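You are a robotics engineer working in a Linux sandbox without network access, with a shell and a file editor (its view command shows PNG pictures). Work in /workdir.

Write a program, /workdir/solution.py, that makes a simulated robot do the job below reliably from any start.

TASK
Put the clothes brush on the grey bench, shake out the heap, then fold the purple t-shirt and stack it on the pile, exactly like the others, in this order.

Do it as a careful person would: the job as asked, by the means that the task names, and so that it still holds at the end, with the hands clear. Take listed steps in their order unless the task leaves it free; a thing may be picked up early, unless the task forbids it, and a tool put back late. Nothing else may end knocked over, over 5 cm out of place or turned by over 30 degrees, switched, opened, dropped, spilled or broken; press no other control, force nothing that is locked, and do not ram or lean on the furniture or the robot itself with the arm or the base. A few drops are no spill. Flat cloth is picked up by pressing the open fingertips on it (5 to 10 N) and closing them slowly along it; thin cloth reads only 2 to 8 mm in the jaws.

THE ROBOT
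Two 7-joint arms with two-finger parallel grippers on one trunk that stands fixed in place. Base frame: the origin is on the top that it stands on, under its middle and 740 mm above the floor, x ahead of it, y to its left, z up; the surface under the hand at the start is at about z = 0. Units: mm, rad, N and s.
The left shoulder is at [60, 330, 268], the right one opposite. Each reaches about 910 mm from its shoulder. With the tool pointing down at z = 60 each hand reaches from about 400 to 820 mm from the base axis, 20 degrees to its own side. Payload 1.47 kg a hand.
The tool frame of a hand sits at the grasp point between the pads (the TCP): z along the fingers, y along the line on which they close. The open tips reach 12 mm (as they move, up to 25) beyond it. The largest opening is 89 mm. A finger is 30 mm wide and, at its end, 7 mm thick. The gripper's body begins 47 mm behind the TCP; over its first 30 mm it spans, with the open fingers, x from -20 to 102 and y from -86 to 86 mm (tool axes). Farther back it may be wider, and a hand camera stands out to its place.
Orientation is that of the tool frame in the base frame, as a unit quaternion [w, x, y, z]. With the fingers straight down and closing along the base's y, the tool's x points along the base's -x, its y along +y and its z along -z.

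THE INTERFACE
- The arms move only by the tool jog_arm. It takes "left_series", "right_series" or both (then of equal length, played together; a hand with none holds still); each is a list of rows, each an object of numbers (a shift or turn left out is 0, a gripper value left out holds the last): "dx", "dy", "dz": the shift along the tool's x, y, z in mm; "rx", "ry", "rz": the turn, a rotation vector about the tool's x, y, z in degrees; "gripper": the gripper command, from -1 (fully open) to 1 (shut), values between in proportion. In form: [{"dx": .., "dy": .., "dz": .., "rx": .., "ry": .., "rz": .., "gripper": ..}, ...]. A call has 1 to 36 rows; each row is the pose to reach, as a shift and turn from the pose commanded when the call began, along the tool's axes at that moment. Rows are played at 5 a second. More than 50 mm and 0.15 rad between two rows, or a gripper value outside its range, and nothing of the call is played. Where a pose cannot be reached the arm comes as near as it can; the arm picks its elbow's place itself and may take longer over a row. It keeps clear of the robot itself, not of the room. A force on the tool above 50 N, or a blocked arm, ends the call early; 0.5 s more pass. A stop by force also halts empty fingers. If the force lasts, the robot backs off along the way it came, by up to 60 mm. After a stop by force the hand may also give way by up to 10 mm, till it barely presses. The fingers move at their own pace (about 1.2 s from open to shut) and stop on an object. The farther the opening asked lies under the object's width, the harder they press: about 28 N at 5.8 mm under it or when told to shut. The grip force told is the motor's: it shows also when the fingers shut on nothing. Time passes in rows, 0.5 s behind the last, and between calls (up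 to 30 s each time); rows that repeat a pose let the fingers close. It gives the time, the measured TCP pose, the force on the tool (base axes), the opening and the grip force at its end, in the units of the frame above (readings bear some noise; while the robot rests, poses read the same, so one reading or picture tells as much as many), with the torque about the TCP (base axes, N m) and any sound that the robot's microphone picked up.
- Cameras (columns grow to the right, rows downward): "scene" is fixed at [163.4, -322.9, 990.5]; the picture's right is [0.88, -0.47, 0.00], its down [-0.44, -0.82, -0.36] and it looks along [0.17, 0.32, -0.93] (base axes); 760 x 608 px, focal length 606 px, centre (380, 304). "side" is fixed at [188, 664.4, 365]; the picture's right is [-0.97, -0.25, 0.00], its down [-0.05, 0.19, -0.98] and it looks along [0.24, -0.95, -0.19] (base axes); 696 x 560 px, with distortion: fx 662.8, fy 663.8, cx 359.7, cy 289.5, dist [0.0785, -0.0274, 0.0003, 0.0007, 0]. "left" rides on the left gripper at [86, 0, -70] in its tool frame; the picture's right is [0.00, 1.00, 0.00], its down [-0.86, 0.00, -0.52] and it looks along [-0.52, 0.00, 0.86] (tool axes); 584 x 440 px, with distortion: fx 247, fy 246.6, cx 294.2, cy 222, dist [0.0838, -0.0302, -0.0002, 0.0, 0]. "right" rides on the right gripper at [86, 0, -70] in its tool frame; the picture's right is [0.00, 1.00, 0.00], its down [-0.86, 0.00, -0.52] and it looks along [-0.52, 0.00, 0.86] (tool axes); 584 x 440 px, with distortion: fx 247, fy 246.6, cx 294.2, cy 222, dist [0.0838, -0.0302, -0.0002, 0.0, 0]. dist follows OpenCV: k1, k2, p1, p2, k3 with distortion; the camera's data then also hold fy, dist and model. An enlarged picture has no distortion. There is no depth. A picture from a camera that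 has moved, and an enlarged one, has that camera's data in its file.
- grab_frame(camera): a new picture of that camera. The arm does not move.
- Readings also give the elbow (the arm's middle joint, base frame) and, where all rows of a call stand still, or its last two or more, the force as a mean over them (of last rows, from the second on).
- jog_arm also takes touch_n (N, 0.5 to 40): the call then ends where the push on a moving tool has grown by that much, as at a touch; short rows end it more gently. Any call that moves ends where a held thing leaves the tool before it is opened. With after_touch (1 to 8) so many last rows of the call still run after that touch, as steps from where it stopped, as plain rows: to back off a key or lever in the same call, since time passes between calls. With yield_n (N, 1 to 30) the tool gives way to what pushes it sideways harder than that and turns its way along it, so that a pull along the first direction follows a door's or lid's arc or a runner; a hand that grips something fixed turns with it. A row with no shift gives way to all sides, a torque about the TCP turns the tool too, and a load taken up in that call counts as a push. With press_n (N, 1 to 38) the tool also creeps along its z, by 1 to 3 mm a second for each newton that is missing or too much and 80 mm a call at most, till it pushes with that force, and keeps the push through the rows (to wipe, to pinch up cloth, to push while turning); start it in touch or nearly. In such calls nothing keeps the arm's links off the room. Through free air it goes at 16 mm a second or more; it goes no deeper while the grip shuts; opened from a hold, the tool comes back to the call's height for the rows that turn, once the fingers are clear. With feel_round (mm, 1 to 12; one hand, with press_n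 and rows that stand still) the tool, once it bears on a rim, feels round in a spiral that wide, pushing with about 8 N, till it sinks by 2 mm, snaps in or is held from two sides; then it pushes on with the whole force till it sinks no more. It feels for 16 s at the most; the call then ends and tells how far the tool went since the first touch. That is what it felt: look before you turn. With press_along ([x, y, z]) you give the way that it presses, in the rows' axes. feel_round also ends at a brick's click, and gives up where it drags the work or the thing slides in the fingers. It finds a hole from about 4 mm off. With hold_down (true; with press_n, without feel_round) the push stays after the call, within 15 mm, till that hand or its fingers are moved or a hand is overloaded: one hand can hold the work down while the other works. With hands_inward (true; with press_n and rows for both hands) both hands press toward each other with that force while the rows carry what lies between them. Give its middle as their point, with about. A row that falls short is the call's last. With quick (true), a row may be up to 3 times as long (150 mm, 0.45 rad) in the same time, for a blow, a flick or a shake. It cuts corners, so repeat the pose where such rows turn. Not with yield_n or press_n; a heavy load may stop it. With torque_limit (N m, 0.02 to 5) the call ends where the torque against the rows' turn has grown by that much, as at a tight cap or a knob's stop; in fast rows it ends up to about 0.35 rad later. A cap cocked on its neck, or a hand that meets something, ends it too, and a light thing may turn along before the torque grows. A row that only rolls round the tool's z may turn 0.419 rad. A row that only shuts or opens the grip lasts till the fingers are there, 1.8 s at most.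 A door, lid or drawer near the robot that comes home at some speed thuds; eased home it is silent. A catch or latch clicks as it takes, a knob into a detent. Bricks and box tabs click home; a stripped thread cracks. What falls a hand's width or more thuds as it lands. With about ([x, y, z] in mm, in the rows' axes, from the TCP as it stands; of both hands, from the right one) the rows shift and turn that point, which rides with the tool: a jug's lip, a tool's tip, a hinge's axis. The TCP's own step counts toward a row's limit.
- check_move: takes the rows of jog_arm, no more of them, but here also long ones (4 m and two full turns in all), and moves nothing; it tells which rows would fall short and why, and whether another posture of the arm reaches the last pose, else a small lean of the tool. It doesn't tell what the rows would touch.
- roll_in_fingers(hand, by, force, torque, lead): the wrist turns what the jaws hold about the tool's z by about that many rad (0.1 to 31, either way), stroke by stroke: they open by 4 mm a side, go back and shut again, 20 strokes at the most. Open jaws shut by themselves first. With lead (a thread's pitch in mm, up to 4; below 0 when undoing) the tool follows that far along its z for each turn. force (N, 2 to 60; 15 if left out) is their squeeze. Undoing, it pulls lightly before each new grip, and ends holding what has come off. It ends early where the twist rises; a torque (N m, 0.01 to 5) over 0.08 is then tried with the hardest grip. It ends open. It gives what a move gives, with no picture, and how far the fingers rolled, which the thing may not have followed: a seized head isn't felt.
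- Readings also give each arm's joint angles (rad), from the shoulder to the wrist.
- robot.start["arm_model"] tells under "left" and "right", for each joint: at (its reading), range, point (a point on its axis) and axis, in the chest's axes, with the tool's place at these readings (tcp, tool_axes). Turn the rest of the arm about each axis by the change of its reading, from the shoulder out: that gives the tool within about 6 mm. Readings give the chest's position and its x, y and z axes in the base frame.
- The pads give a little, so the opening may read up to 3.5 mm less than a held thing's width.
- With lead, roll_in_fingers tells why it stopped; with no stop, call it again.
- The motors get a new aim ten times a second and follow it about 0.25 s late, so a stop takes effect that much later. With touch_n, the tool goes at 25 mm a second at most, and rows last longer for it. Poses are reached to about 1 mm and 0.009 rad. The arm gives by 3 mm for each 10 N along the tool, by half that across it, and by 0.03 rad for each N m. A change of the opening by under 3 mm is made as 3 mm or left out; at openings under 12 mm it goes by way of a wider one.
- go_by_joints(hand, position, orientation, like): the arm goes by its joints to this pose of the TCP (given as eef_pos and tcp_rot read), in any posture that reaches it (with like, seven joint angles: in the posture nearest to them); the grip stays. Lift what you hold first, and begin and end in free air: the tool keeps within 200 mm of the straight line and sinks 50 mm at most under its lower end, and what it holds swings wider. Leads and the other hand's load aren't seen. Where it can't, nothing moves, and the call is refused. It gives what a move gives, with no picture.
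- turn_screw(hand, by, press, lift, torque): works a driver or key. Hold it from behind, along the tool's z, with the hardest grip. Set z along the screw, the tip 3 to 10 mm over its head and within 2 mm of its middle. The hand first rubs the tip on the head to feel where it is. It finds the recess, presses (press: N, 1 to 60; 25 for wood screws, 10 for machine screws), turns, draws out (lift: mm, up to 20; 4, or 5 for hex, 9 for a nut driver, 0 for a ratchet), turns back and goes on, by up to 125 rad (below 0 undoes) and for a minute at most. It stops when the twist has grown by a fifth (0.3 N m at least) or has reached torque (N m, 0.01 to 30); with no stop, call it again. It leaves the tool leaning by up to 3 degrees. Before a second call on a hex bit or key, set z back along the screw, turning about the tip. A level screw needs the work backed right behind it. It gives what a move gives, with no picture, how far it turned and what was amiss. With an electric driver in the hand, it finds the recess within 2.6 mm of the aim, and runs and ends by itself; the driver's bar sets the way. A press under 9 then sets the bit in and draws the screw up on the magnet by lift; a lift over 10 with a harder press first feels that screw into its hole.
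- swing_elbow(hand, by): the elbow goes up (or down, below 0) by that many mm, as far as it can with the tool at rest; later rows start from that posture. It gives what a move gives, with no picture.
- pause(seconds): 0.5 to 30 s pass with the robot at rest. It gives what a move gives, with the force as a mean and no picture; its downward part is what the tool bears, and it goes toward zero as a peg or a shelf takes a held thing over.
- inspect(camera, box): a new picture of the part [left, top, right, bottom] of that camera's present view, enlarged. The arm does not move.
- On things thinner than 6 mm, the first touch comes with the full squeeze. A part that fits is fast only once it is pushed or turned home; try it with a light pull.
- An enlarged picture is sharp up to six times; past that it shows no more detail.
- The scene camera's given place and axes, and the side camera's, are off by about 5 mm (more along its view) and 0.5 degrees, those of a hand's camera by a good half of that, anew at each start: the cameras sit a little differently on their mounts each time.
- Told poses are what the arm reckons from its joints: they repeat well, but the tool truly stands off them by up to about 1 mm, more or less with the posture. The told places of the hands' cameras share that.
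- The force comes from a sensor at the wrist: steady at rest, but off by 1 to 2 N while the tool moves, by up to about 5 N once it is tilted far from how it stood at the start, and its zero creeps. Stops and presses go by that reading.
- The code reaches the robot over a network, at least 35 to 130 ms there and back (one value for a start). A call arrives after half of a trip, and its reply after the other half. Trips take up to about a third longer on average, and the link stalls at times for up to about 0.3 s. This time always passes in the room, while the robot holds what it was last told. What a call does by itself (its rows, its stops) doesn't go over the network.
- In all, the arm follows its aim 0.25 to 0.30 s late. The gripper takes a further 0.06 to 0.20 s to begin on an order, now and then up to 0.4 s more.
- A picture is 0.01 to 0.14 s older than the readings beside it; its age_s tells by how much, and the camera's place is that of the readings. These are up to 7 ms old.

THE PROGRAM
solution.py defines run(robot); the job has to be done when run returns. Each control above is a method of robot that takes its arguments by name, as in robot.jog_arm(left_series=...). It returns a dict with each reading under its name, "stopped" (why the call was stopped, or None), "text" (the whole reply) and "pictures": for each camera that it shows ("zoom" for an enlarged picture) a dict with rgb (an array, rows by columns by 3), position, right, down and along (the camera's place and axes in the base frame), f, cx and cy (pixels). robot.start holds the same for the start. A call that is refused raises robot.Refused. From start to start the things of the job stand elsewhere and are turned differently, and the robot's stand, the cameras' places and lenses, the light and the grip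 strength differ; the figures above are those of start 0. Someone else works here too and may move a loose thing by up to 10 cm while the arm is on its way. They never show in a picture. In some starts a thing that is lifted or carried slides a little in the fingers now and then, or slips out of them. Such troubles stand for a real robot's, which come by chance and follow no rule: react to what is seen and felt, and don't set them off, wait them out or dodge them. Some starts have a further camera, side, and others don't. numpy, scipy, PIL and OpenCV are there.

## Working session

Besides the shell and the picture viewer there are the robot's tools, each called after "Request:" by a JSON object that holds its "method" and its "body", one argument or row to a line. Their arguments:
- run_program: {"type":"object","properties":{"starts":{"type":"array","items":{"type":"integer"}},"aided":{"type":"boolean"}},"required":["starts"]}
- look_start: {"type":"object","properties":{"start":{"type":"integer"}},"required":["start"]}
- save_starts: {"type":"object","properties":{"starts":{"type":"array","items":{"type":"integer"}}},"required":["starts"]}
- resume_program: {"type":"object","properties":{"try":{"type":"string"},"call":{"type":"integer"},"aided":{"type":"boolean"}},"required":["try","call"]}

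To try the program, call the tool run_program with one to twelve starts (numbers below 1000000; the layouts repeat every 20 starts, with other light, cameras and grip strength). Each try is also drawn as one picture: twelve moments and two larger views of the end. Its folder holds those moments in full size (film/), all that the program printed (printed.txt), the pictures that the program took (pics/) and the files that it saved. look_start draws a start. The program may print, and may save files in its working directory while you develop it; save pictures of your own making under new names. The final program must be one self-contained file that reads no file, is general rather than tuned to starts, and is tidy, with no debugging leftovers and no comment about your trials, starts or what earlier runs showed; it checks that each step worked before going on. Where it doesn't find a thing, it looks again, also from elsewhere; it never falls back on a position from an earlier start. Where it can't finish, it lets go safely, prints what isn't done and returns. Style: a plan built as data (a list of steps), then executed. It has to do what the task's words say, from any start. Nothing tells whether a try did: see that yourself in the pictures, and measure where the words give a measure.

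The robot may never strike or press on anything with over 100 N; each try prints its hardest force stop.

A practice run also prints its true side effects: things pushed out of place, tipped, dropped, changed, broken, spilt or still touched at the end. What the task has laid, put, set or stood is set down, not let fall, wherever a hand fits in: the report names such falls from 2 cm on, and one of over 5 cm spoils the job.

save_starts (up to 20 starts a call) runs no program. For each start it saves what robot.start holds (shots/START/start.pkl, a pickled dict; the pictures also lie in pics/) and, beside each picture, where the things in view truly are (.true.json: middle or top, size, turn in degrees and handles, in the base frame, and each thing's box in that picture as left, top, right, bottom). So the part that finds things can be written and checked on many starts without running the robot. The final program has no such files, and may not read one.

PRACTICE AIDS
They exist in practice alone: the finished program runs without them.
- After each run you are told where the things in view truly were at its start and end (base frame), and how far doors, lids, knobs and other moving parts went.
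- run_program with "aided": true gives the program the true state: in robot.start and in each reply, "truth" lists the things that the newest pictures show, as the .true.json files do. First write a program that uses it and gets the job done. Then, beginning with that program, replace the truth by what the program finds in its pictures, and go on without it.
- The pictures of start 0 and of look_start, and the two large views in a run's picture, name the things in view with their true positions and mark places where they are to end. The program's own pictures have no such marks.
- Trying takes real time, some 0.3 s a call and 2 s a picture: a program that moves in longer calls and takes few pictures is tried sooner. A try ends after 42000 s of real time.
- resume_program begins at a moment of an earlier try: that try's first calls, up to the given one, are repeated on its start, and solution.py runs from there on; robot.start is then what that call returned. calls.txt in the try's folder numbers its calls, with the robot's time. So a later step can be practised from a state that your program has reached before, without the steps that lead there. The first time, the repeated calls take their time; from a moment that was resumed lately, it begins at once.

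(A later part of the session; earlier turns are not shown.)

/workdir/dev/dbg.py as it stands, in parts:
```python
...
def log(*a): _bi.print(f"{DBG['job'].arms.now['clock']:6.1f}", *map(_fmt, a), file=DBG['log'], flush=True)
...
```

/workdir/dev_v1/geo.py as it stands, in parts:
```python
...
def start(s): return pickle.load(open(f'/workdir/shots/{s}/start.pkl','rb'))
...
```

```bash
cd /workdir && for s in 24 25; do echo "== $s"; grep -B4 'does not get to' runs/013_start$s/log.txt | cut -c1-420 | head -24; done; echo; grep -h TEXT runs/013_*/log.txt | grep -o "[a-z]* hand out of reach[^)]*)" | sed 's/row [0-9]*//g; s/[0-9.]* mm.*//' | sort | uniq -c
```

```text
== 24
 425.3   jog 3 {quick: True}  | r [261, -52, 296, -8, 4] gap 89.0 g0.0 F[-0.2, 0.2, 0.1] e[-77, -342, 532]
 426.6 UNWIND right (0.7, -0.5, 0.2, 2.3, 0.1, 1.3, 1.0)
 428.3   jog 5 {quick: True}  | r [225, 270, 283, -1, 19] gap 89.0 g0.1 F[-0.1, 1.0, -0.2] e[119, -230, 542]
 428.3    TEXT ([6.8, -81.3, 3.5]) {stopped: None, clock: 428.3, right hand out of reach, approached as far as the arm can: row 5 (row 5: the arm would meet the other arm; short by 81.0 mm and 0.052 rad), right joints allow a turn about the tool's z of: (0.9, -0.5)} clock: 428.3 / left_eef_pos: [370.1, 675.8, 322.0] / left_tcp_rot: [0.002, 0.913, 0.408, 0.001] / left_force: [0.4, 0.4, -0.4] / left_torque: [-0.03, 0.0
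 428.3 !!!!! shake out the heap Trouble('a hand does not get to its place')
--
 525.8   jog 3 {quick: True}  | r [261, -49, 297, -8, 5] gap 89.0 g0.0 F[-0.8, -0.2, 0.4] e[-76, -342, 533]
 527.1 UNWIND right (0.7, -0.5, 0.2, 2.3, 0.1, 1.3, 1.0)
 528.8   jog 5 {quick: True}  | r [228, 271, 281, -2, 19] gap 89.0 g0.1 F[-0.3, 0.7, 0.6] e[121, -229, 541]
 528.8    TEXT ([9.7, -80.4, 1.7]) {stopped: None, clock: 528.8, right hand out of reach, approached as far as the arm can: row 5 (row 5: the arm would meet the other arm; short by 81.0 mm and 0.052 rad), right joints allow a turn about the tool's z of: (0.9, -0.5)} clock: 528.8 / left_eef_pos: [368.8, 677.0, 323.3] / left_tcp_rot: [-0.003, 0.912, 0.409, 0.0] / left_force: [0.1, 0.5, -0.7] / left_torque: [-0.06, 0.03
 528.8 !!!!! shake out the heap Trouble('a hand does not get to its place')
== 25
 176.7   jog 3 {quick: True}  | r [261, -46, 296, -8, 3] gap 88.4 g0.1 F[0.1, 0.5, -0.3] e[-65, -339, 538]
 178.8 UNWIND right (0.6, -0.5, 0.2, 2.3, 0.1, 1.3, 1.0)
 180.4   jog 5 {quick: True}  | r [226, 272, 282, -2, 19] gap 88.4 g0.0 F[0.3, 0.2, -0.4] e[124, -227, 540]
 180.4    TEXT ([9.6, -79.1, 2.4]) {stopped: None, clock: 180.4, right hand out of reach, approached as far as the arm can: row 5 (row 5: the arm would meet the other arm; short by 80.0 mm and 0.052 rad), right joints allow a turn about the tool's z of: (0.5, -0.5)} clock: 180.4 / left_eef_pos: [368.6, 681.0, 324.1] / left_tcp_rot: [-0.002, 0.912, 0.41, 0.003] / left_force: [-0.2, 0.0, -0.1] / left_torque: [0.0, -0.0
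 180.4 !!!!! shake out the heap Trouble('a hand does not get to its place')
--
 293.2   jog 3 {quick: True}  | r [261, -47, 296, -8, 2] gap 88.4 g0.0 F[0.0, 0.7, -0.7] e[-63, -340, 539]
 294.4 UNWIND right (0.6, -0.5, 0.2, 2.2, 0.1, 1.3, 1.0)
 296.1   jog 5 {quick: True}  | r [224, 277, 281, -2, 20] gap 88.4 g0.1 F[0.0, 0.3, -0.2] e[125, -225, 539]
 296.1    TEXT ([7.8, -74.6, 1.4]) {stopped: None, clock: 296.1, right hand out of reach, approached as far as the arm can: row 5 (row 5: the arm would meet the other arm; short by 74.0 mm and 0.052 rad), right joints allow a turn about the tool's z of: (0.9, -0.7)} clock: 296.1 / left_eef_pos: [367.6, 680.3, 321.3] / left_tcp_rot: [-0.004, 0.912, 0.411, -0.003] / left_force: [-0.1, -0.3, 0.3] / left_torque: [0.05, -
 296.1 !!!!! shake out the heap Trouble('a hand does not get to its place')
--
 400.5   jog 3 {quick: True}  | r [261, -47, 297, -8, 2] gap 88.4 g0.0 F[-0.3, 1.4, -0.8] e[-63, -341, 539]
 401.7 UNWIND right (0.6, -0.5, 0.2, 2.2, 0.1, 1.3, 1.0)
 403.4   jog 5 {quick: True}  | r [226, 271, 283, -2, 20] gap 88.4 g0.0 F[0.1, 0.7, -0.2] e[122, -229, 541]
 403.4    TEXT ([9.3, -80.5, 3.1]) {stopped: None, clock: 403.4, right hand out of reach, approached as far as the arm can: row 5 (row 5: the arm would meet the other arm; short by 81.0 mm and 0.052 rad), right joints allow a turn about the tool's z of: (0.9, -0.5), stops so far: 1} clock: 403.4 / left_eef_pos: [372.0, 679.9, 323.6] / left_tcp_rot: [0.0, 0.913, 0.407, 0.003] / left_force: [0.2, -0.1, 0.1] / left_torq
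 403.4 !!!!! shake out the heap Trouble('a hand does not get to its place')
--
 522.8   jog 3 {quick: True}  | r [261, -47, 295, -7, 2] gap 88.4 g0.1 F[0.3, 1.0, -0.3] e[-62, -341, 539]
 524.8 UNWIND right (0.6, -0.5, 0.2, 2.3, 0.1, 1.3, 1.0)
 527.2   jog 5 {quick: True}  | r [224, 297, 281, -1, 20] gap 88.4 g0.2 F[0.4, 0.8, -0.1] e[129, -209, 531]
 527.2    TEXT ([7.6, -55.1, 1.5]) {stopped: None, clock: 527.2, right hand out of reach, approached as far as the arm can: row 5 (row 5: the arm would meet the other arm; short by 56.0 mm and 0.035 rad), right joints allow a turn about the tool's z of: (0.2, 0.0), stops so far: 1} clock: 527.2 / left_eef_pos: [370.9, 679.5, 324.6] / left_tcp_rot: [-0.001, 0.912, 0.41, 0.002] / left_force: [-0.3, -0.4, 0.0] / left_to
 527.2 !!!!! shake out the heap Trouble('a hand does not get to its place')

     16 left hand out of reach, approached as far as the arm can:  (: the arm would meet the other arm; short by 
     10 right hand out of reach, approached as far as the arm can:  (: the arm would meet the other arm; short by 
```

```bash
cd /workdir && for d in runs/013_*; do awk -v d=${d#runs/013_} '/=====/{st=$3" "$4" "$5} /> (pinch|scoop|lay|stretch|shake_and)/{op=$3} /TEXT/{ if (match($0,/[a-z]+ hand out of reach[^)]*short by [0-9.]+/)) {s=substr($0,RSTART,RLENGTH); sub(/hand out.*short by/,"",s); print d, st, "|", op, "|", s, "|", substr(prev,1,190)} else print d, st, "| other", substr($0,1,200)} {prev=$0}' $d/log.txt; done | sed 's/gap[^e]*e\[/e[/g' | cut -c1-250; cat dev/kin.py
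```

```text
start20 shake out the | other  256.4    TEXT ([4.9, -0.9, -4.5]) {stopped: None, clock: 256.4, left joints allow a turn about the tool's z of: (3.1, -2.8)} clock: 256.4 / left_eef_pos: [286.8, -61.3, 453.1] / left_tcp_rot: [-0.003
start20 spread the shirt | other  390.6    TEXT ([-0.7, -2.5, -2.5], [-0.5, 3.6, -5.0]) {stopped: None, clock: 390.6, left joints allow a turn about the tool's z of: (3.0, -5.2), right joints allow a turn about the tool's z of: (1.9,
start20 fold the hem | other  542.9    TEXT ([0.7, 0.3, -3.8], [4.6, -1.7, 2.8]) {stopped: None, clock: 542.9, left joints allow a turn about the tool's z of: (4.5, -1.7), right joints allow a turn about the tool's z of: (3.5, -4
start21 make room real | other   71.9    TEXT ([-3.0, -2.1, 6.9]) {stopped: None, clock: 71.9, right joints allow a turn about the tool's z of: (3.5, -3.3)} clock: 71.9 / left_eef_pos: [271.4, 590.1, 329.9] / left_tcp_rot: [0.002, 
start22 spread the shirt | other  235.7    TEXT ([0.3, -0.4, 1.2], [2.2, 1.0, 4.9]) {stopped: None, clock: 235.7, left joints allow a turn about the tool's z of: (3.5, -2.8), right joints allow a turn about the tool's z of: (5.4, -5.
start22 spread the shirt | other  248.4    TEXT ([0.1, 0.7, -2.3], [1.2, -1.1, -5.2]) {stopped: None, clock: 248.4, left joints allow a turn about the tool's z of: (4.5, -5.4), right joints allow a turn about the tool's z of: (2.4, -
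start22 fold the second | other  363.1    TEXT ([-0.8, -0.2, -3.3], [-1.1, -0.5, -4.9]) {stopped: None, clock: 363.1, left joints allow a turn about the tool's z of: (2.8, -5.1), right joints allow a turn about the tool's z of: (4.0
start23 spread the shirt | other  280.8    TEXT ([0.2, 1.7, -3.0], [-0.3, -1.7, -6.4]) {stopped: None, clock: 280.8, left joints allow a turn about the tool's z of: (4.7, -4.2), right joints allow a turn about the tool's z of: (2.6, 
start24 shake out the | other  125.1    TEXT ([3.7, 0.2, 7.6]) {stopped: None, clock: 125.1, left joints allow a turn about the tool's z of: (4.2, -2.6)} clock: 125.1 / left_eef_pos: [350.2, 383.7, 43.6] / left_tcp_rot: [-0.001, 0
start24 shake out the | other  221.1    TEXT ([0.0, -1.7, 0.2], [-1.1, 4.0, -4.3]) {stopped: None, clock: 221.1, left joints allow a turn about the tool's z of: (2.8, -3.3), right joints allow a turn about the tool's z of: (3.1, -
start24 shake out the | other  308.6    TEXT ([0.3, 0.3, 0.5], [1.8, 2.9, -3.9]) {stopped: None, clock: 308.6, left joints allow a turn about the tool's z of: (2.8, -3.5), right joints allow a turn about the tool's z of: (3.3, -2.
start24 spread the shirt | other  356.1    TEXT ([2.8, -0.9, -2.1], [0.2, 2.4, -5.1]) {stopped: None, clock: 356.1, left joints allow a turn about the tool's z of: (4.0, -1.9), right joints allow a turn about the tool's z of: (2.6, -
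start24 shake out the | shake_and_trail | right  81.0 |  428.3   jog 5 {quick: True}  | r [225, 270, 283, -1, 19] e[119, -230, 542]
start24 shake out the | shake_and_trail | right  81.0 |  528.8   jog 5 {quick: True}  | r [228, 271, 281, -2, 19] e[121, -229, 541]
start25 shake out the | shake_and_trail | right  80.0 |  180.4   jog 5 {quick: True}  | r [226, 272, 282, -2, 19] e[124, -227, 540]
start25 shake out the | shake_and_trail | left  5.0 |  187.2   jog 22 {touch_n: 4}  | l [369, 680, 59, 49, 0] e[187, 371, 534]
start25 shake out the | shake_and_trail | left  5.0 |  188.1   jog 7 {touch_n: 4}  | l [369, 680, 60, 49, 0] e[187, 371, 534]
start25 shake out the | shake_and_trail | left  5.0 |  188.9   jog 6 {touch_n: 4}  | l [369, 680, 59, 49, 0] e[187, 371, 534]
start25 shake out the | shake_and_trail | left  5.0 |  189.8   jog 5 {touch_n: 4}  | l [369, 680, 59, 49, 0] e[187, 371, 534]
start25 shake out the | shake_and_trail | left  5.0 |  190.6   jog 4 {touch_n: 4}  | l [369, 680, 59, 49, 0] e[187, 371, 534]
start25 shake out the | shake_and_trail | left  5.0 |  191.5   jog 3 {touch_n: 4}  | l [369, 680, 59, 49, 0] e[187, 371, 534]
start25 shake out the | shake_and_trail | left  5.0 |  192.3   jog 2 {touch_n: 4}  | l [369, 680, 59, 49, 0] e[187, 371, 534]
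start25 shake out the | shake_and_trail | left  5.0 |  193.1   jog 1 {touch_n: 4}  | l [369, 680, 59, 49, 0] e[187, 371, 534]
start25 shake out the | shake_and_trail | right  74.0 |  296.1   jog 5 {quick: True}  | r [224, 277, 281, -2, 20] e[125, -225, 539]
start25 shake out the | other  306.4    TEXT ([2.0, 2.9, 4.4]) {stopped: None, clock: 306.4, left joints allow a turn about the tool's z of: (3.8, -3.0), stops so far: 1} clock: 306.4 / left_eef_pos: [368.9, 681.7, 75.7] / left_tc
start25 shake out the | shake_and_trail | right  81.0 |  403.4   jog 5 {quick: True}  | r [226, 271, 283, -2, 20] e[122, -229, 541]
start25 shake out the | shake_and_trail | right  4.0 |  415.3   jog 6 {quick: True}  | l [372, 678, 220, 48, 0] e[94, 366, 562] | r [226, 271, 283, -2, 19] e[123, -228, 540]
start25 shake out the | shake_and_trail | right  3.0 |  416.4   jog 5 {quick: True}  | l [372, 679, 220, 48, 0] e[93, 365, 562] | r [225, 271, 283, -2, 16] e[129, -219, 535]
start25 shake out the | shake_and_trail | right  56.0 |  527.2   jog 5 {quick: True}  | r [224, 297, 281, -1, 20] e[129, -209, 531]
start25 shake out the | other  538.9    TEXT ([2.5, 2.4, 3.8]) {stopped: None, clock: 538.9, left joints allow a turn about the tool's z of: (3.8, -3.0), stops so far: 2} clock: 538.9 / left_eef_pos: [372.9, 681.0, 70.6] / left_tc
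start26 spread the shirt | other  248.5    TEXT ([1.7, -0.6, -2.0], [-0.3, -0.8, -5.7]) {stopped: None, clock: 248.5, left joints allow a turn about the tool's z of: (4.4, -5.9), right joints allow a turn about the tool's z of: (2.6,
start27 shake out the | other  234.2    TEXT ([-2.5, 4.0, -3.3], [2.0, -0.0, 0.9]) {stopped: None, clock: 234.2, left joints allow a turn about the tool's z of: (4.0, -3.0), right joints allow a turn about the tool's z of: (5.4, -
start28 fold the second | other  368.2    TEXT ([-1.0, -1.9, -4.6], [-1.1, -1.9, -3.4]) {stopped: None, clock: 368.2, left joints allow a turn about the tool's z of: (5.1, -3.0), right joints allow a turn about the tool's z of: (3.8
start30 spread the shirt | other  303.5    TEXT ([-0.8, -1.2, -1.8], [1.0, -0.3, -5.0]) {stopped: None, clock: 303.5, left joints allow a turn about the tool's z of: (4.5, -5.6), right joints allow a turn about the tool's z of: (2.3,
start30 fold the hem | other  490.7    TEXT ([-0.7, 1.7, -5.8], [0.2, 0.1, -1.4]) {stopped: None, clock: 490.7, left joints allow a turn about the tool's z of: (4.4, -2.1), right joints allow a turn about the tool's z of: (3.5, -
start33 spread the shirt | other  272.3    TEXT ([0.8, -0.2, -0.5], [0.9, 2.5, 5.3]) {stopped: None, clock: 272.3, left joints allow a turn about the tool's z of: (3.3, -3.5), right joints allow a turn about the tool's z of: (5.6, -5
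start33 shake out the | pinch | right  10.0 |  580.7   jog 7 {quick: True}  | r [195, 175, 147, 98, 1] e[126, -229, 540]
start38 spread the shirt | other  251.3    TEXT ([-1.0, 2.0, -2.7], [0.2, 1.6, -5.0]) {stopped: None, clock: 251.3, left joints allow a turn about the tool's z of: (4.7, -5.4), right joints allow a turn about the tool's z of: (2.8, -
start38 stack the shirt | scoop | right  20.0 |  404.3   jog 4 {}  | l [441, 201, 68, 2, 0] e[110, 320, 561] | r [251, 202, 52, 2, 0] e[162, -91, 413]
class Arm:
    def __init__(s, model, chest):
        s.at = np.array(model['at']); s.range = np.array(model['range'])
        s.pt = np.array(model['point']) + chest; s.ax = np.array([unit(a) for a in model['axis']])
        s.tcp = np.array(model['tcp']) + chest
        s.R0 = Rot.from_matrix(np.array(model['tool_axes']).T).as_matrix()
    def fk(s, q):
        R, t = np.eye(3), np.zeros(3); P = np.empty((7, 3)); A = np.empty((7, 3))
        M = Rot.from_rotvec(s.ax * (np.asarray(q) - s.at)[:, None]).as_matrix()
        for i in range(7):
            P[i] = R @ s.pt[i] + t; A[i] = R @ s.ax[i]
            R = R @ M[i]; t = P[i] - R @ s.pt[i]
        return R @ s.tcp + t, R @ s.R0, P, A
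    def ik(s, p, R, q, n=30):
        q = np.array(q, float)
        for _ in range(n):
            c, C, P, A = s.fk(q)
            e = np.r_[(p - c) / 300., Rot.from_matrix(R @ C.T).as_rotvec()]
            if np.abs(e).max() < 1e-3: break
            J = np.vstack([np.cross(A, c - P).T / 300., A.T])
            d = J.T @ np.linalg.solve(J @ J.T + 1e-3 * np.eye(6), e)
            q = np.clip(q + d * min(1, .3 / np.abs(d).max()), s.range[:, 0], s.range[:, 1])
        return q, np.abs(e).max()
```

```bash
cd /workdir && sed -n '/===== fold the hem/,/===== stack/p' runs/013_start28/log.txt | cut -c1-220 | grep -v UNWIND | head -30; python3 - <<'E'
import cv2,numpy as np,glob
r=[]
for n in [238,239,252,253,255,256,265,266,263,264,274,275]:
    im=cv2.imread(glob.glob(f'/workdir/runs/013_start28/pics/{n}_*.png')[0]).astype('f4'); im=np.clip(im*220/np.percentile(im,98),0,255).astype('u1')
    r.append(cv2.resize(im,(450,350),interpolation=cv2.INTER_AREA))
cv2.imwrite('/tmp/m.png',np.vstack([np.hstack(r[i:i+4]) for i in (0,4,8)]))
E
```

```text
 380.6 ===== fold the hem over real 99 min
 383.7   jog 5 {quick: True}  | l [339, 506, 317, 37, 0] gap 88.8 g0.0 F[0.1, -0.2, -0.2] e[-43, 322, 547]
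 385.5   jog 2 {quick: True}  | l [271, 590, 310, 51, 0] gap 88.8 g0.1 F[-0.1, -0.2, -0.1] e[-52, 312, 543]
 387.8 > find (pile, right, [419.0, -256.5], (340.0, 276.0), ((44.0, function))) 
 389.2   jog 4 {quick: True}  | r [393, -262, 340, 12, 22] gap 88.8 g0.0 F[-0.2, -0.1, 0.9] e[-102, -417, 502]
 389.2 < find (Box([411.0, -258.6], (341.6, 274.0), 10.0), 44.0)
 389.2 > scoop (Box([308.9, 269.6], (683.6, 280.7), 91.3), -1, 38.0, 7.0, 9.0) 
 389.2 > end_spots (Box([308.9, 269.6], (683.6, 280.7), 91.3), -1, 38.0) 
 389.2 < end_spots {left: [418.2, -32.1], right: [212.0, -32.0]}
 391.4   jog 3 {quick: True}  | l [389, 326, 239, 31, 2] gap 58.1 g0.0 F[-0.3, -0.1, -0.3] e[-25, 244, 540] | r [344, -167, 257, 7, 12] gap 58.1 g0.1 F[-0.1, 0.1, 0.4] e[-78, -414, 518]
 396.1   jog 5 {quick: True}  | l [420, -59, 135, 2, 0] gap 58.1 g0.1 F[-0.2, 0.0, 0.0] e[189, 247, 523] | r [213, -60, 135, 1, 0] gap 58.1 g0.0 F[0.2, -0.1, 0.0] e[-36, -395, 542]
 398.2   jog 3 {}  | l [419, -60, 8, 1, 0] gap 58.1 g0.1 F[-0.2, 0.0, 0.1] e[231, 219, 485] | r [213, -61, 8, 1, 0] gap 58.1 g0.1 F[0.3, -0.1, 0.0] e[58, -306, 565]
 399.8   jog 5 {press_n: 4.0}  | l [419, -61, 7, 1, 0] gap 58.4 g0.7 F[-1.0, -0.3, 3.9] e[231, 219, 485] | r [213, -59, 3, 1, 0] gap 58.1 g0.2 F[-0.3, 0.2, 3.2] e[66, -299, 564]
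 403.2   jog 10 {}  | l [419, -40, 9, 1, 0] gap 4.0 g19.7 F[0.1, 0.3, 3.7] e[227, 221, 489] | r [212, -40, 7, 1, 0] gap 4.0 g19.7 F[0.7, 0.3, 2.5] e[70, -295, 563]
 403.2 SHOT 14 scoop
 405.6   jog 4 {}  | l [420, -50, 92, 1, 0] gap 4.0 g19.6 F[-0.2, 0.1, -0.2] e[200, 236, 513] | r [214, -51, 94, 1, 0] gap 4.0 g19.7 F[0.3, 0.3, -0.5] e[-15, -374, 553]
 405.6 SHOT 15 lifted
 408.3   jog 5 {}  | l [449, -237, 119, 3, 0] gap 4.0 g19.3 F[-0.3, 0.3, -0.2] e[235, 133, 406] | r [243, -245, 119, 3, -4] gap 4.0 g19.9 F[0.3, 0.2, -0.2] e[-114, -403, 498]
 409.9   jog 4 {}  | l [463, -335, 144, 4, 20] gap 4.0 g19.9 F[-0.8, 0.3, -0.9] e[226, 119, 396] | r [257, -348, 145, 4, 0] gap 4.0 g20.3 F[0.1, 0.3, -0.2] e[-167, -380, 454]
 411.9   jog 3 {}  | l [455, -209, 144, 4, 13] gap 4.0 g19.7 F[0.0, 0.0, -0.1] e[220, 200, 483] | r [248, -221, 145, 5, 0] gap 4.0 g20.6 F[0.3, -0.1, -0.4] e[-124, -414, 486]
 413.9   jog 7 {}  | l [441, 9, 145, 4, 0] gap 4.0 g20.0 F[0.0, -0.2, -0.1] e[150, 283, 548] | r [236, -5, 147, 4, 0] gap 4.0 g20.3 F[0.0, -0.6, 0.1] e[11, -331, 562]
 413.9 > see_collar (93.5) 
 413.9 < see_collar [352.5, 297.5]
 413.9 SHOT 16 see_collar
 419.3   jog 17 {}  | l [460, 231, 131, 4, 0] gap 30.0 g0.0 F[-0.1, -0.2, -0.4] e[83, 316, 564] | r [255, 217, 130, 4, 0] gap 30.0 g0.1 F[0.1, -0.5, 0.1] e[170, -186, 504]
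 421.9   jog 6 {quick: True}  | r [382, -260, 259, -26, 0] gap 88.8 g0.1 F[-0.2, -0.2, 0.3] e[-35, -345, 550]
 423.5   jog 4 {quick: True}  | r [299, -540, 310, -41, 0] gap 88.8 g0.1 F[-0.2, 0.1, 0.0] e[-72, -335, 535]
 428.4   jog 6 {quick: True}  | l [367, 184, 369, -26, 22] gap 88.8 g0.1 F[-0.2, 0.1, -0.2] e[-119, 344, 505]
 430.3 > check_shape (Shirt, Box([333.5, 111.1], (364.7, 334.2), 95.0), (362.0, 280.0), (30, 24), 15) 
 430.3 LENIENT the folded shirt measures 365 by 334 mm
```

View /tmp/m.png

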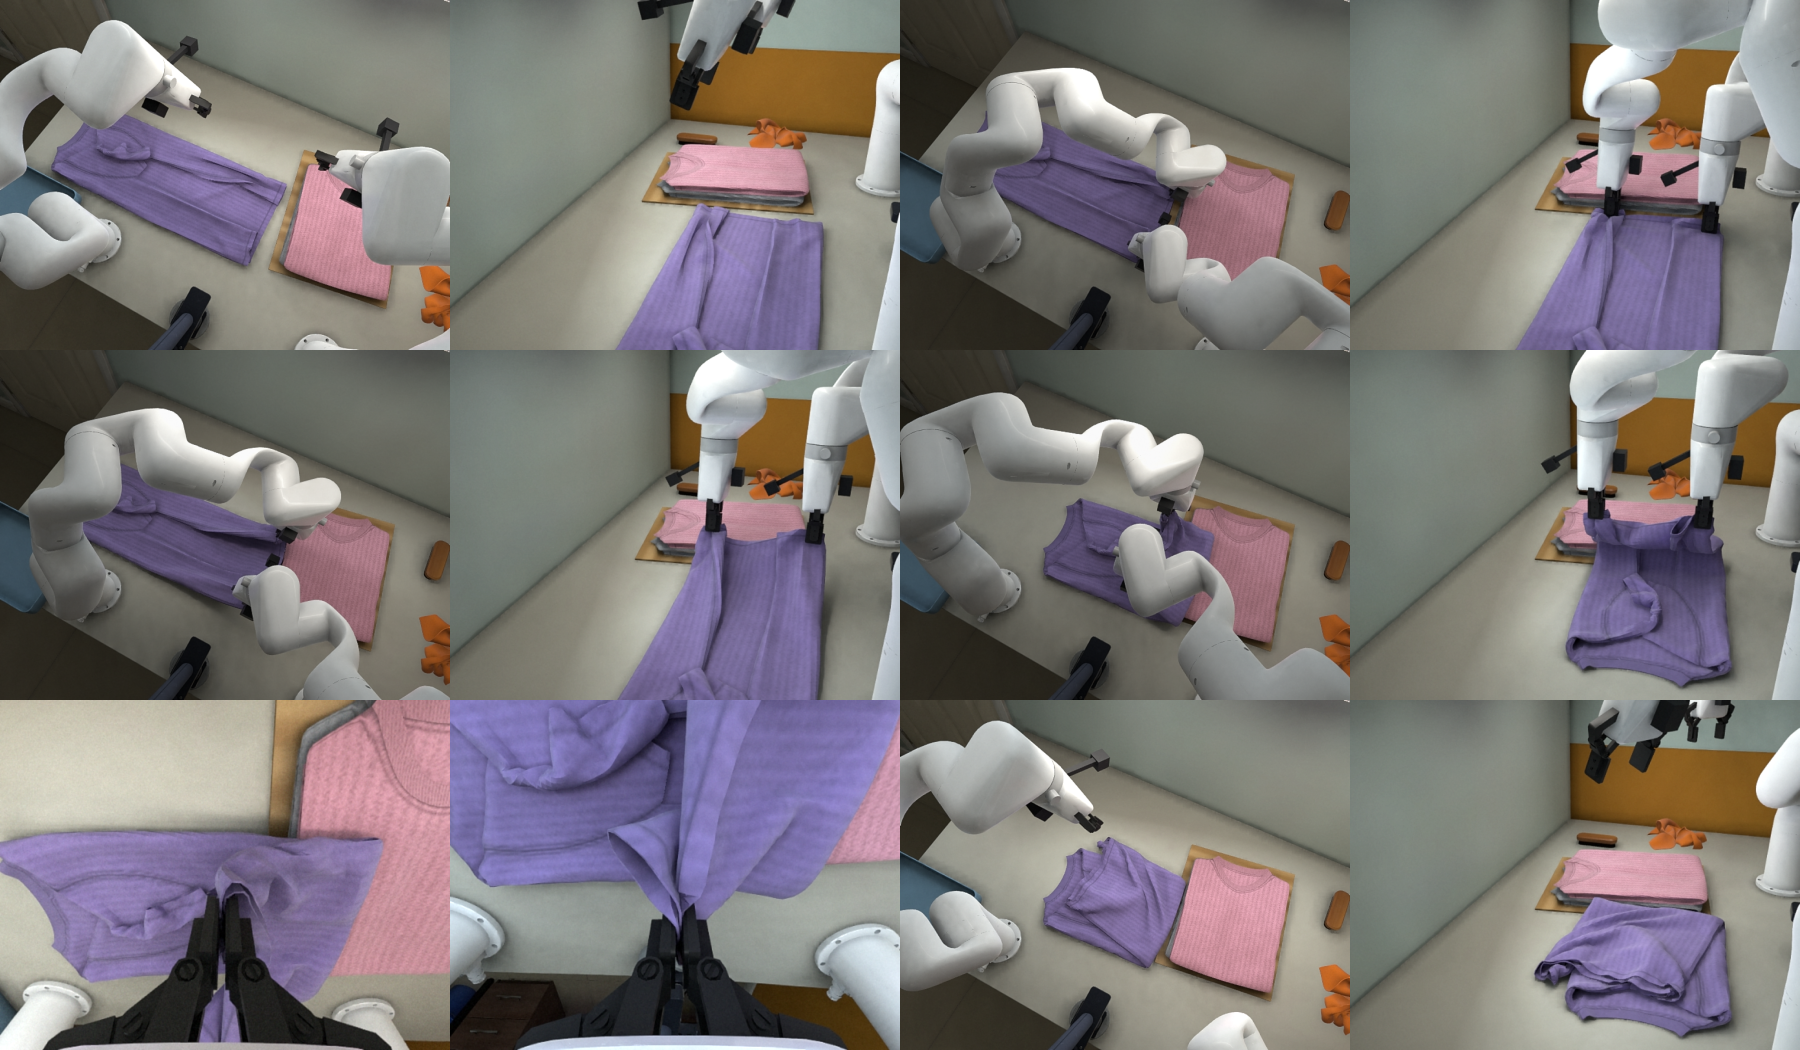

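```bash
cd /workdir && python3 - <<'E'
import cv2,numpy as np,glob
def g(s,n,box,k):
    im=cv2.imread(glob.glob(f'/workdir/runs/013_start{s}/pics/{n}_*.png')[0]).astype('f4')[box[1]:box[3],box[0]:box[2]]; im=np.clip(im*235/np.percentile(im,90),0,255).astype('u1')
    return cv2.resize(im,(k,int(k*im.shape[0]/im.shape[1])),interpolation=cv2.INTER_CUBIC)
a=[g(38,274,(420,130,696,520),560),g(26,326,(330,30,560,355),560),g(21,276,(430,40,660,365),560)]
h=min(x.shape[0] for x in a); top=np.hstack([x[:h] for x in a])
b=[g(38,260,(130,300,410,450),560),g(38,264,(130,290,410,440),560),g(26,314,(210,390,490,540),560)]
cv2.imwrite('/tmp/m.png',np.vstack([top,np.hstack(b)]))
E
```

```text
(no output)
```

View /tmp/m.png

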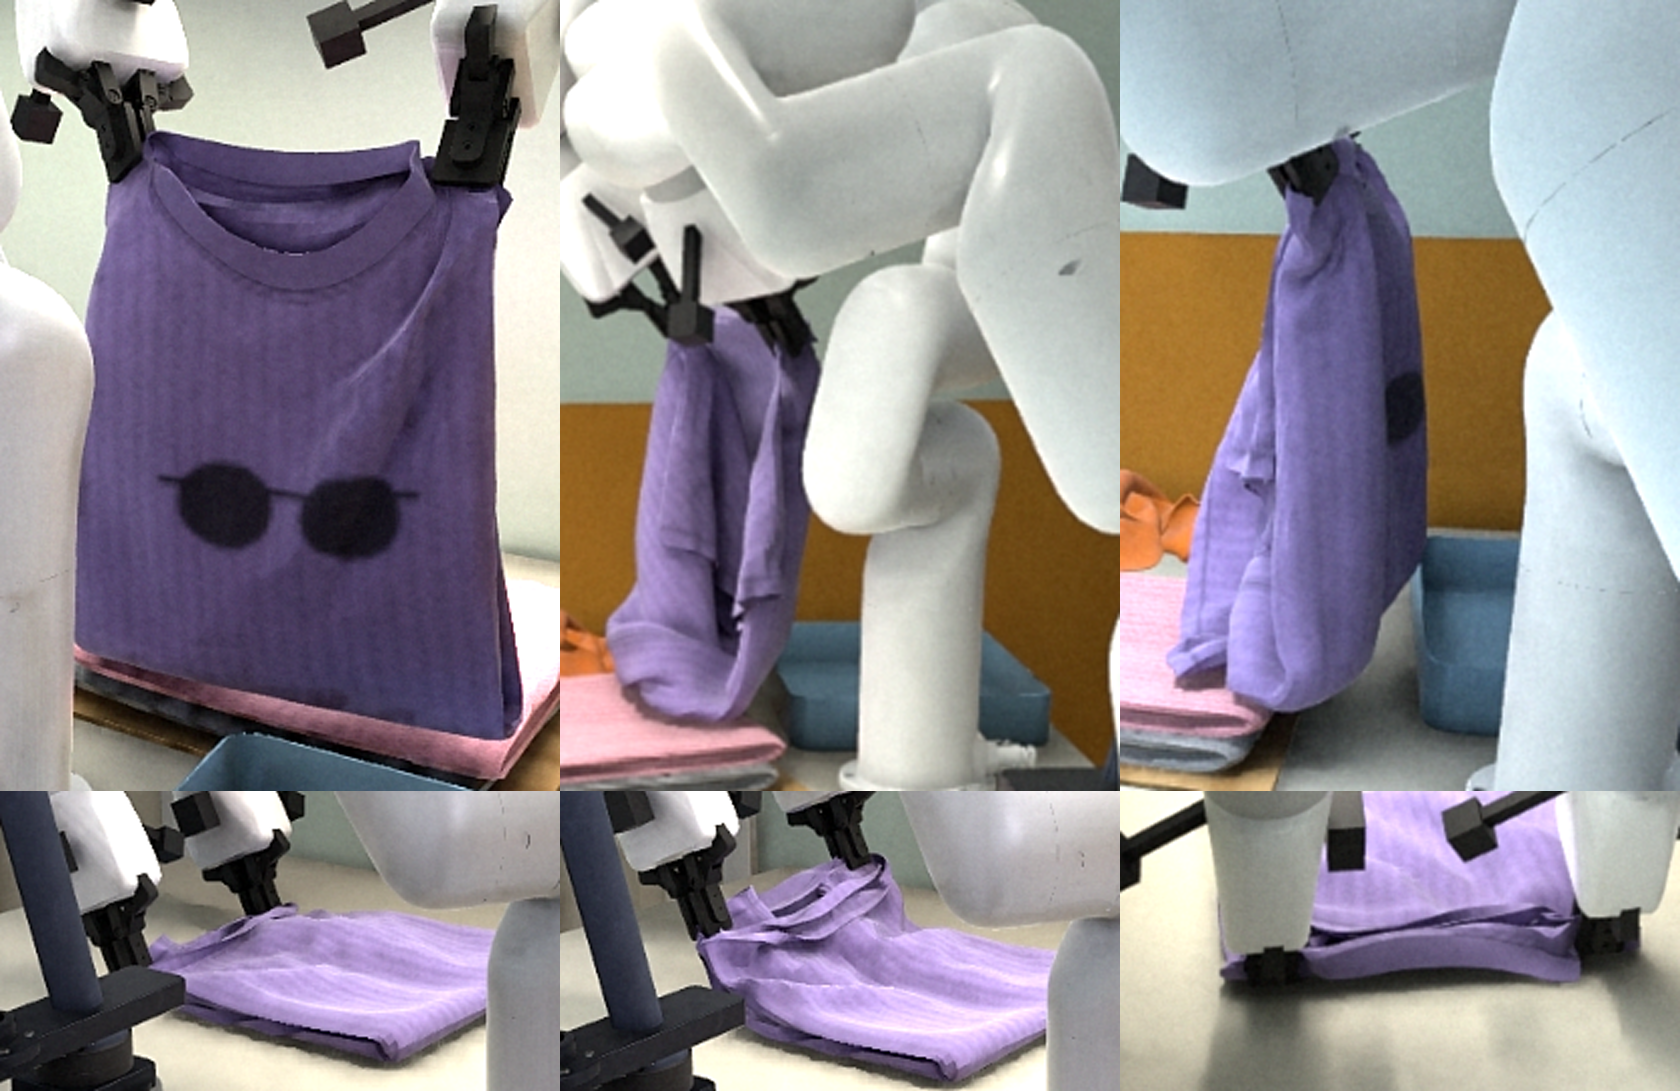

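```bash
cd /workdir && for d in runs/013_*; do echo "${d#runs/013_start}: $(grep -E '=====|!!!!!' $d/log.txt | tail -n +4 | sed -E 's/ +/ /g; s/^ //; s/===== //; s/ the (heap|shirt|first|second|hem|tray)?//g; s/ real /@/; s/ min//; s/Trouble.*//; s/!!!!!.*/FAIL/' | tr '\n' ';' | cut -c1-420)"; done; sed -n '/===== shake out/,/===== spread/p' runs/013_start38/log.txt | sed 's/gap[^e]*e\[[^]]*\]//g' | cut -c1-120 | head -70
```

```text
20: 89.6 shake out@2;302.1 spread@86;306.1 FAIL;306.1 shake out@86;369.8 spread@102;411.6 fold side@117;489.5 fold side@135;515.3 fold over@139;
21: 81.2 shake out@5;208.5 spread@58;248.4 fold side@74;319.3 fold side@92;346.6 fold over@96;395.4 stack onpile@104;441.4 FAIL;
22: 84.4 shake out@2;213.6 spread@58;274.9 fold side@77;344.0 fold side@94;370.5 fold over@98;417.4 stack onpile@108;466.9 put back@127;514.7 clearhands@128;
23: 58.2 FAIL;67.5 make room@1;122.5 shake out@2;251.2 spread@57;318.7 fold side@73;432.1 fold side@102;458.3 fold over@107;503.6 FAIL;503.6 shake out@123;504.4 FAIL;504.4 shake out@123;
24: 60.3 FAIL;67.9 make room@1;96.0 shake out@2;235.9 spread@72;251.6 FAIL;251.6 shake out@72;322.3 spread@95;383.7 FAIL;383.7 shake out@111;428.3 FAIL;439.1 shake out@128;528.8 FAIL;
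25: 80.7 shake out@2;180.4 FAIL;197.0 shake out@51;296.1 FAIL;311.5 shake out@89;403.4 FAIL;413.9 shake out@116;527.2 FAIL;544.7 shake out@144;
26: 89.4 shake out@2;222.0 spread@56;278.9 fold side@73;420.4 fold side@107;444.0 fold over@113;490.5 stack onpile@126;542.6 FAIL;
27: 88.2 shake out@2;234.2 spread@63;305.1 fold side@82;346.8 FAIL;346.8 spread@92;403.2 fold side@101;446.6 FAIL;446.6 spread@113;507.5 fold side@129;
28: 71.0 shake out@1;203.4 spread@59;258.9 fold side@74;347.4 fold side@94;380.6 fold over@99;430.3 stack onpile@109;482.5 FAIL;
30: 81.1 shake out@2;272.8 spread@79;332.4 fold side@92;443.5 fold side@123;470.1 fold over@129;512.2 stack onpile@136;
33: 61.8 FAIL;69.7 make room@1;128.1 shake out@2;263.5 spread@60;307.0 fold side@75;395.3 fold side@94;425.5 fold over@98;477.6 FAIL;477.6 shake out@112;
38: 85.4 shake out@2;216.1 spread@58;279.3 fold side@76;320.0 fold side@87;346.1 fold over@94;386.5 stack onpile@101;443.5 put back@122;490.8 clearhands@123;
  85.4 ===== shake out the heap real 2 min
  87.4   jog 5 {quick: True}  | l [330, 519, 321, 33, 8]  | r [294, -561, 340, -62, 8] 
  88.8 UNWIND right (-0.8, -0.6, 0.0, 2.2, 0.0, 1.4, 0.3)
  90.7   jog 3 {quick: True}  | l [347, 493, 324, 27, 10]  | r [387, -368, 339, -51, 10] 
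  92.8 UNWIND right (-0.1, -0.7, 0.0, 2.3, 0.0, 1.3, 0.8)
  94.3   jog 5 {quick: True}  | l [417, 374, 340, 0, 22]  | r [405, 15, 341, 0, 22] 
  95.9   jog 4 {quick: True}  | l [356, 498, 339, 0, 22]  | r [277, -54, 338, 0, 23] 
  97.0 UNWIND left (-0.5, -0.8, -0.0, 2.5, 0.0, 1.1, -0.5)
  98.4 UNWIND right (0.9, -0.8, 0.0, 2.4, 0.0, 1.1, 0.9)
  98.4 SHOT 1 see_shirt
 100.5   jog 5 {quick: True}  | r [388, -304, 324, -22, 0] 
 101.9 UNWIND right (0.1, -0.5, -0.0, 2.2, 0.0, 1.5, 0.5)
 103.4   jog 4 {quick: True}  | r [299, -561, 311, -44, 0] 
 104.8 UNWIND right (-0.7, -0.5, -0.0, 2.2, -0.0, 1.4, 0.0)
 104.8 > pinch ({left: ([365.8, -74.2], -59.6)}) {top: 10.0}
 106.0   jog 3 {quick: True}  | l [367, 212, 239, -30, 11] 
 106.9 UNWIND left (-0.2, -0.8, 0.5, 2.6, 0.4, 1.1, -0.5)
 108.6   jog 4 {quick: True}  | l [366, -76, 140, -60, 0] 
 110.6 UNWIND left (1.0, 0.2, -0.1, 2.0, 0.0, 1.0, -0.1)
 111.8   jog 3 {}  | l [368, -76, 14, -60, 0] 
 115.8   jog 7 {press_n: 6}  | l [368, -76, 7, -59, 0] 
 115.8 > shake_and_trail (740, 160) 
 124.5   jog 36 {quick: True}  | l [370, 307, 196, -8, 0] 
 125.6   jog 2 {quick: True}  | l [369, 345, 160, 3, 0] 
 125.6 < shake_and_trail ([270.0, -150.0], [370.0, 345.0])
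 125.6 SHOT 2 shake_and_trail
 130.5   jog 12 {quick: True}  | l [480, 365, 200, 3, 0] 
 132.7   jog 4 {quick: True}  | l [450, 370, 265, 2, 10]  | r [387, -285, 326, -23, 11] 
 134.8 UNWIND left (0.0, -0.5, -0.1, 2.3, -0.1, 1.1, -0.0)
 136.9 UNWIND right (0.1, -0.7, 0.0, 2.3, 0.0, 1.3, 0.5)
 139.1   jog 4 {quick: True}  | l [418, 373, 340, 0, 22]  | r [407, 14, 339, 0, 22] 
 140.6   jog 4 {quick: True}  | l [356, 498, 340, 0, 22]  | r [275, -53, 340, 0, 22] 
 142.6 UNWIND left (-0.5, -0.8, -0.0, 2.5, 0.0, 1.1, -0.5)
 143.8 UNWIND right (0.9, -0.8, 0.0, 2.4, 0.0, 1.1, 0.9)
 143.8 SHOT 3 see_shirt
 146.7   jog 5 {quick: True}  | r [389, -300, 324, -22, 0] 
 148.8 UNWIND right (0.1, -0.5, 0.0, 2.2, 0.0, 1.5, 0.5)
 150.9   jog 4 {quick: True}  | r [302, -559, 311, -44, 0] 
 153.1 UNWIND right (-0.7, -0.5, -0.0, 2.2, -0.0, 1.4, 0.0)
 153.1 > pinch ({left: ([270.4, -34.8], -64.3)}) {top: 10.0}
 155.1   jog 3 {quick: True}  | l [372, 220, 243, -31, 11] 
 156.8 UNWIND left (-0.2, -0.8, 0.5, 2.6, 0.4, 1.1, -0.5)
 158.2   jog 4 {quick: True}  | l [269, -35, 140, -64, 0] 
 160.4 UNWIND left (1.0, -0.1, 0.0, 2.3, 0.0, 0.9, -0.1)
 161.6   jog 3 {}  | l [269, -35, 15, -64, 0] 
 166.4   jog 7 {press_n: 6}  | l [270, -36, 5, -64, 1] 
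 166.4 > shake_and_trail (840, 300) 
 175.3   jog 36 {quick: True}  | l [352, 217, 411, -30, 9] 
 177.0   jog 5 {quick: True}  | l [370, 346, 301, 3, 0] 
 177.0 < shake_and_trail ([270.0, -150.0], [370.0, 345.0])
 177.0 SHOT 4 shake_and_trail
 178.6   jog 4 {quick: True}  | r [380, -253, 297, -23, 10] 
 179.7 UNWIND right (-0.1, -0.7, 0.2, 2.4, 0.2, 1.2, 0.5)
 181.1   jog 4 {quick: True}  | r [229, 29, 280, 0, 22] 
 182.2 UNWIND right (0.6, -0.7, 0.5, 2.5, 0.4, 0.9, 0.8)
 182.2 > pinch ({right: ([297.1, -57.4], 85.5)}) {top: 8}
 184.2   jog 6 {quick: True}  | r [297, -58, 138, 86, 0] 
 186.1   jog 3 {}  | r [298, -58, 12, 85, 0] 
 193.7   jog 7 {press_n: 6}  | r [298, -57, 6, 85, 0] 
 193.7 > stretch (540) 
 197.3   jog 11 {quick: True}  | l [275, 435, 580, 13, 10]  | r [274, -105, 577, 96, 0] 
 202.3   jog 29 {touch_n: 3} stopped in row 22 (left hand): the force on the tool changed by as much as was asked; the c
 206.2   jog 15 {quick: True}  | l [275, 527, 580, 13, 12]  | r [274, -198, 581, 96, 0] 
 208.1 UNWIND left (-0.7, -0.4, -0.0, 1.3, -0.0, 2.0, -0.5)
 208.1 SHOT 5 stretch
 208.1 > lay_away (470) 
 208.1 > lay ([235.0, 101.4], [619.5, 101.4], 455.0, 14, 724.6) 
 216.1   jog 28 {}  | l [619, 463, 103, 13, 28]  | r [619, -262, 105, 96, 18] 
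 216.1 > note_hold ([619.5, 101.4], 724.6, -1, 70.5) 
 216.1 ===== spread the shirt real 58 min
```

```bash
cd /workdir && cat > dev/dm.py <<'E'
# dm.py width cols run start...  : the fit pictures of starts, one row each
import sys,glob,cv2,numpy as np,re
w,cols,run=int(sys.argv[1]),int(sys.argv[2]),sys.argv[3]; ims=[]
for s in sys.argv[4:]:
    d=f'/workdir/runs/{run}_start{s}'; ns=[int(l.split()[2]) for l in open(d+'/log.txt') if ' FIT ' in l]; row=[]
    for n in ns:
        im=cv2.imread(f'{d}/d{n:02d}.png'); im=cv2.resize(im,(w,int(w*.64)),interpolation=cv2.INTER_AREA); cv2.putText(im,s,(3,int(w*.62)),0,.6,(0,255,255),2); row.append(im)
    ims+=row+[np.zeros((int(w*.64),w,3),'u1')]*(-len(row)%cols)
cv2.imwrite('/tmp/m.png',np.vstack([np.hstack(ims[i:i+cols]) for i in range(0,len(ims),cols)]))
E
python3 dev/dm.py 330 6 013 20 24 27 26 30
```

```text
(no output)
```

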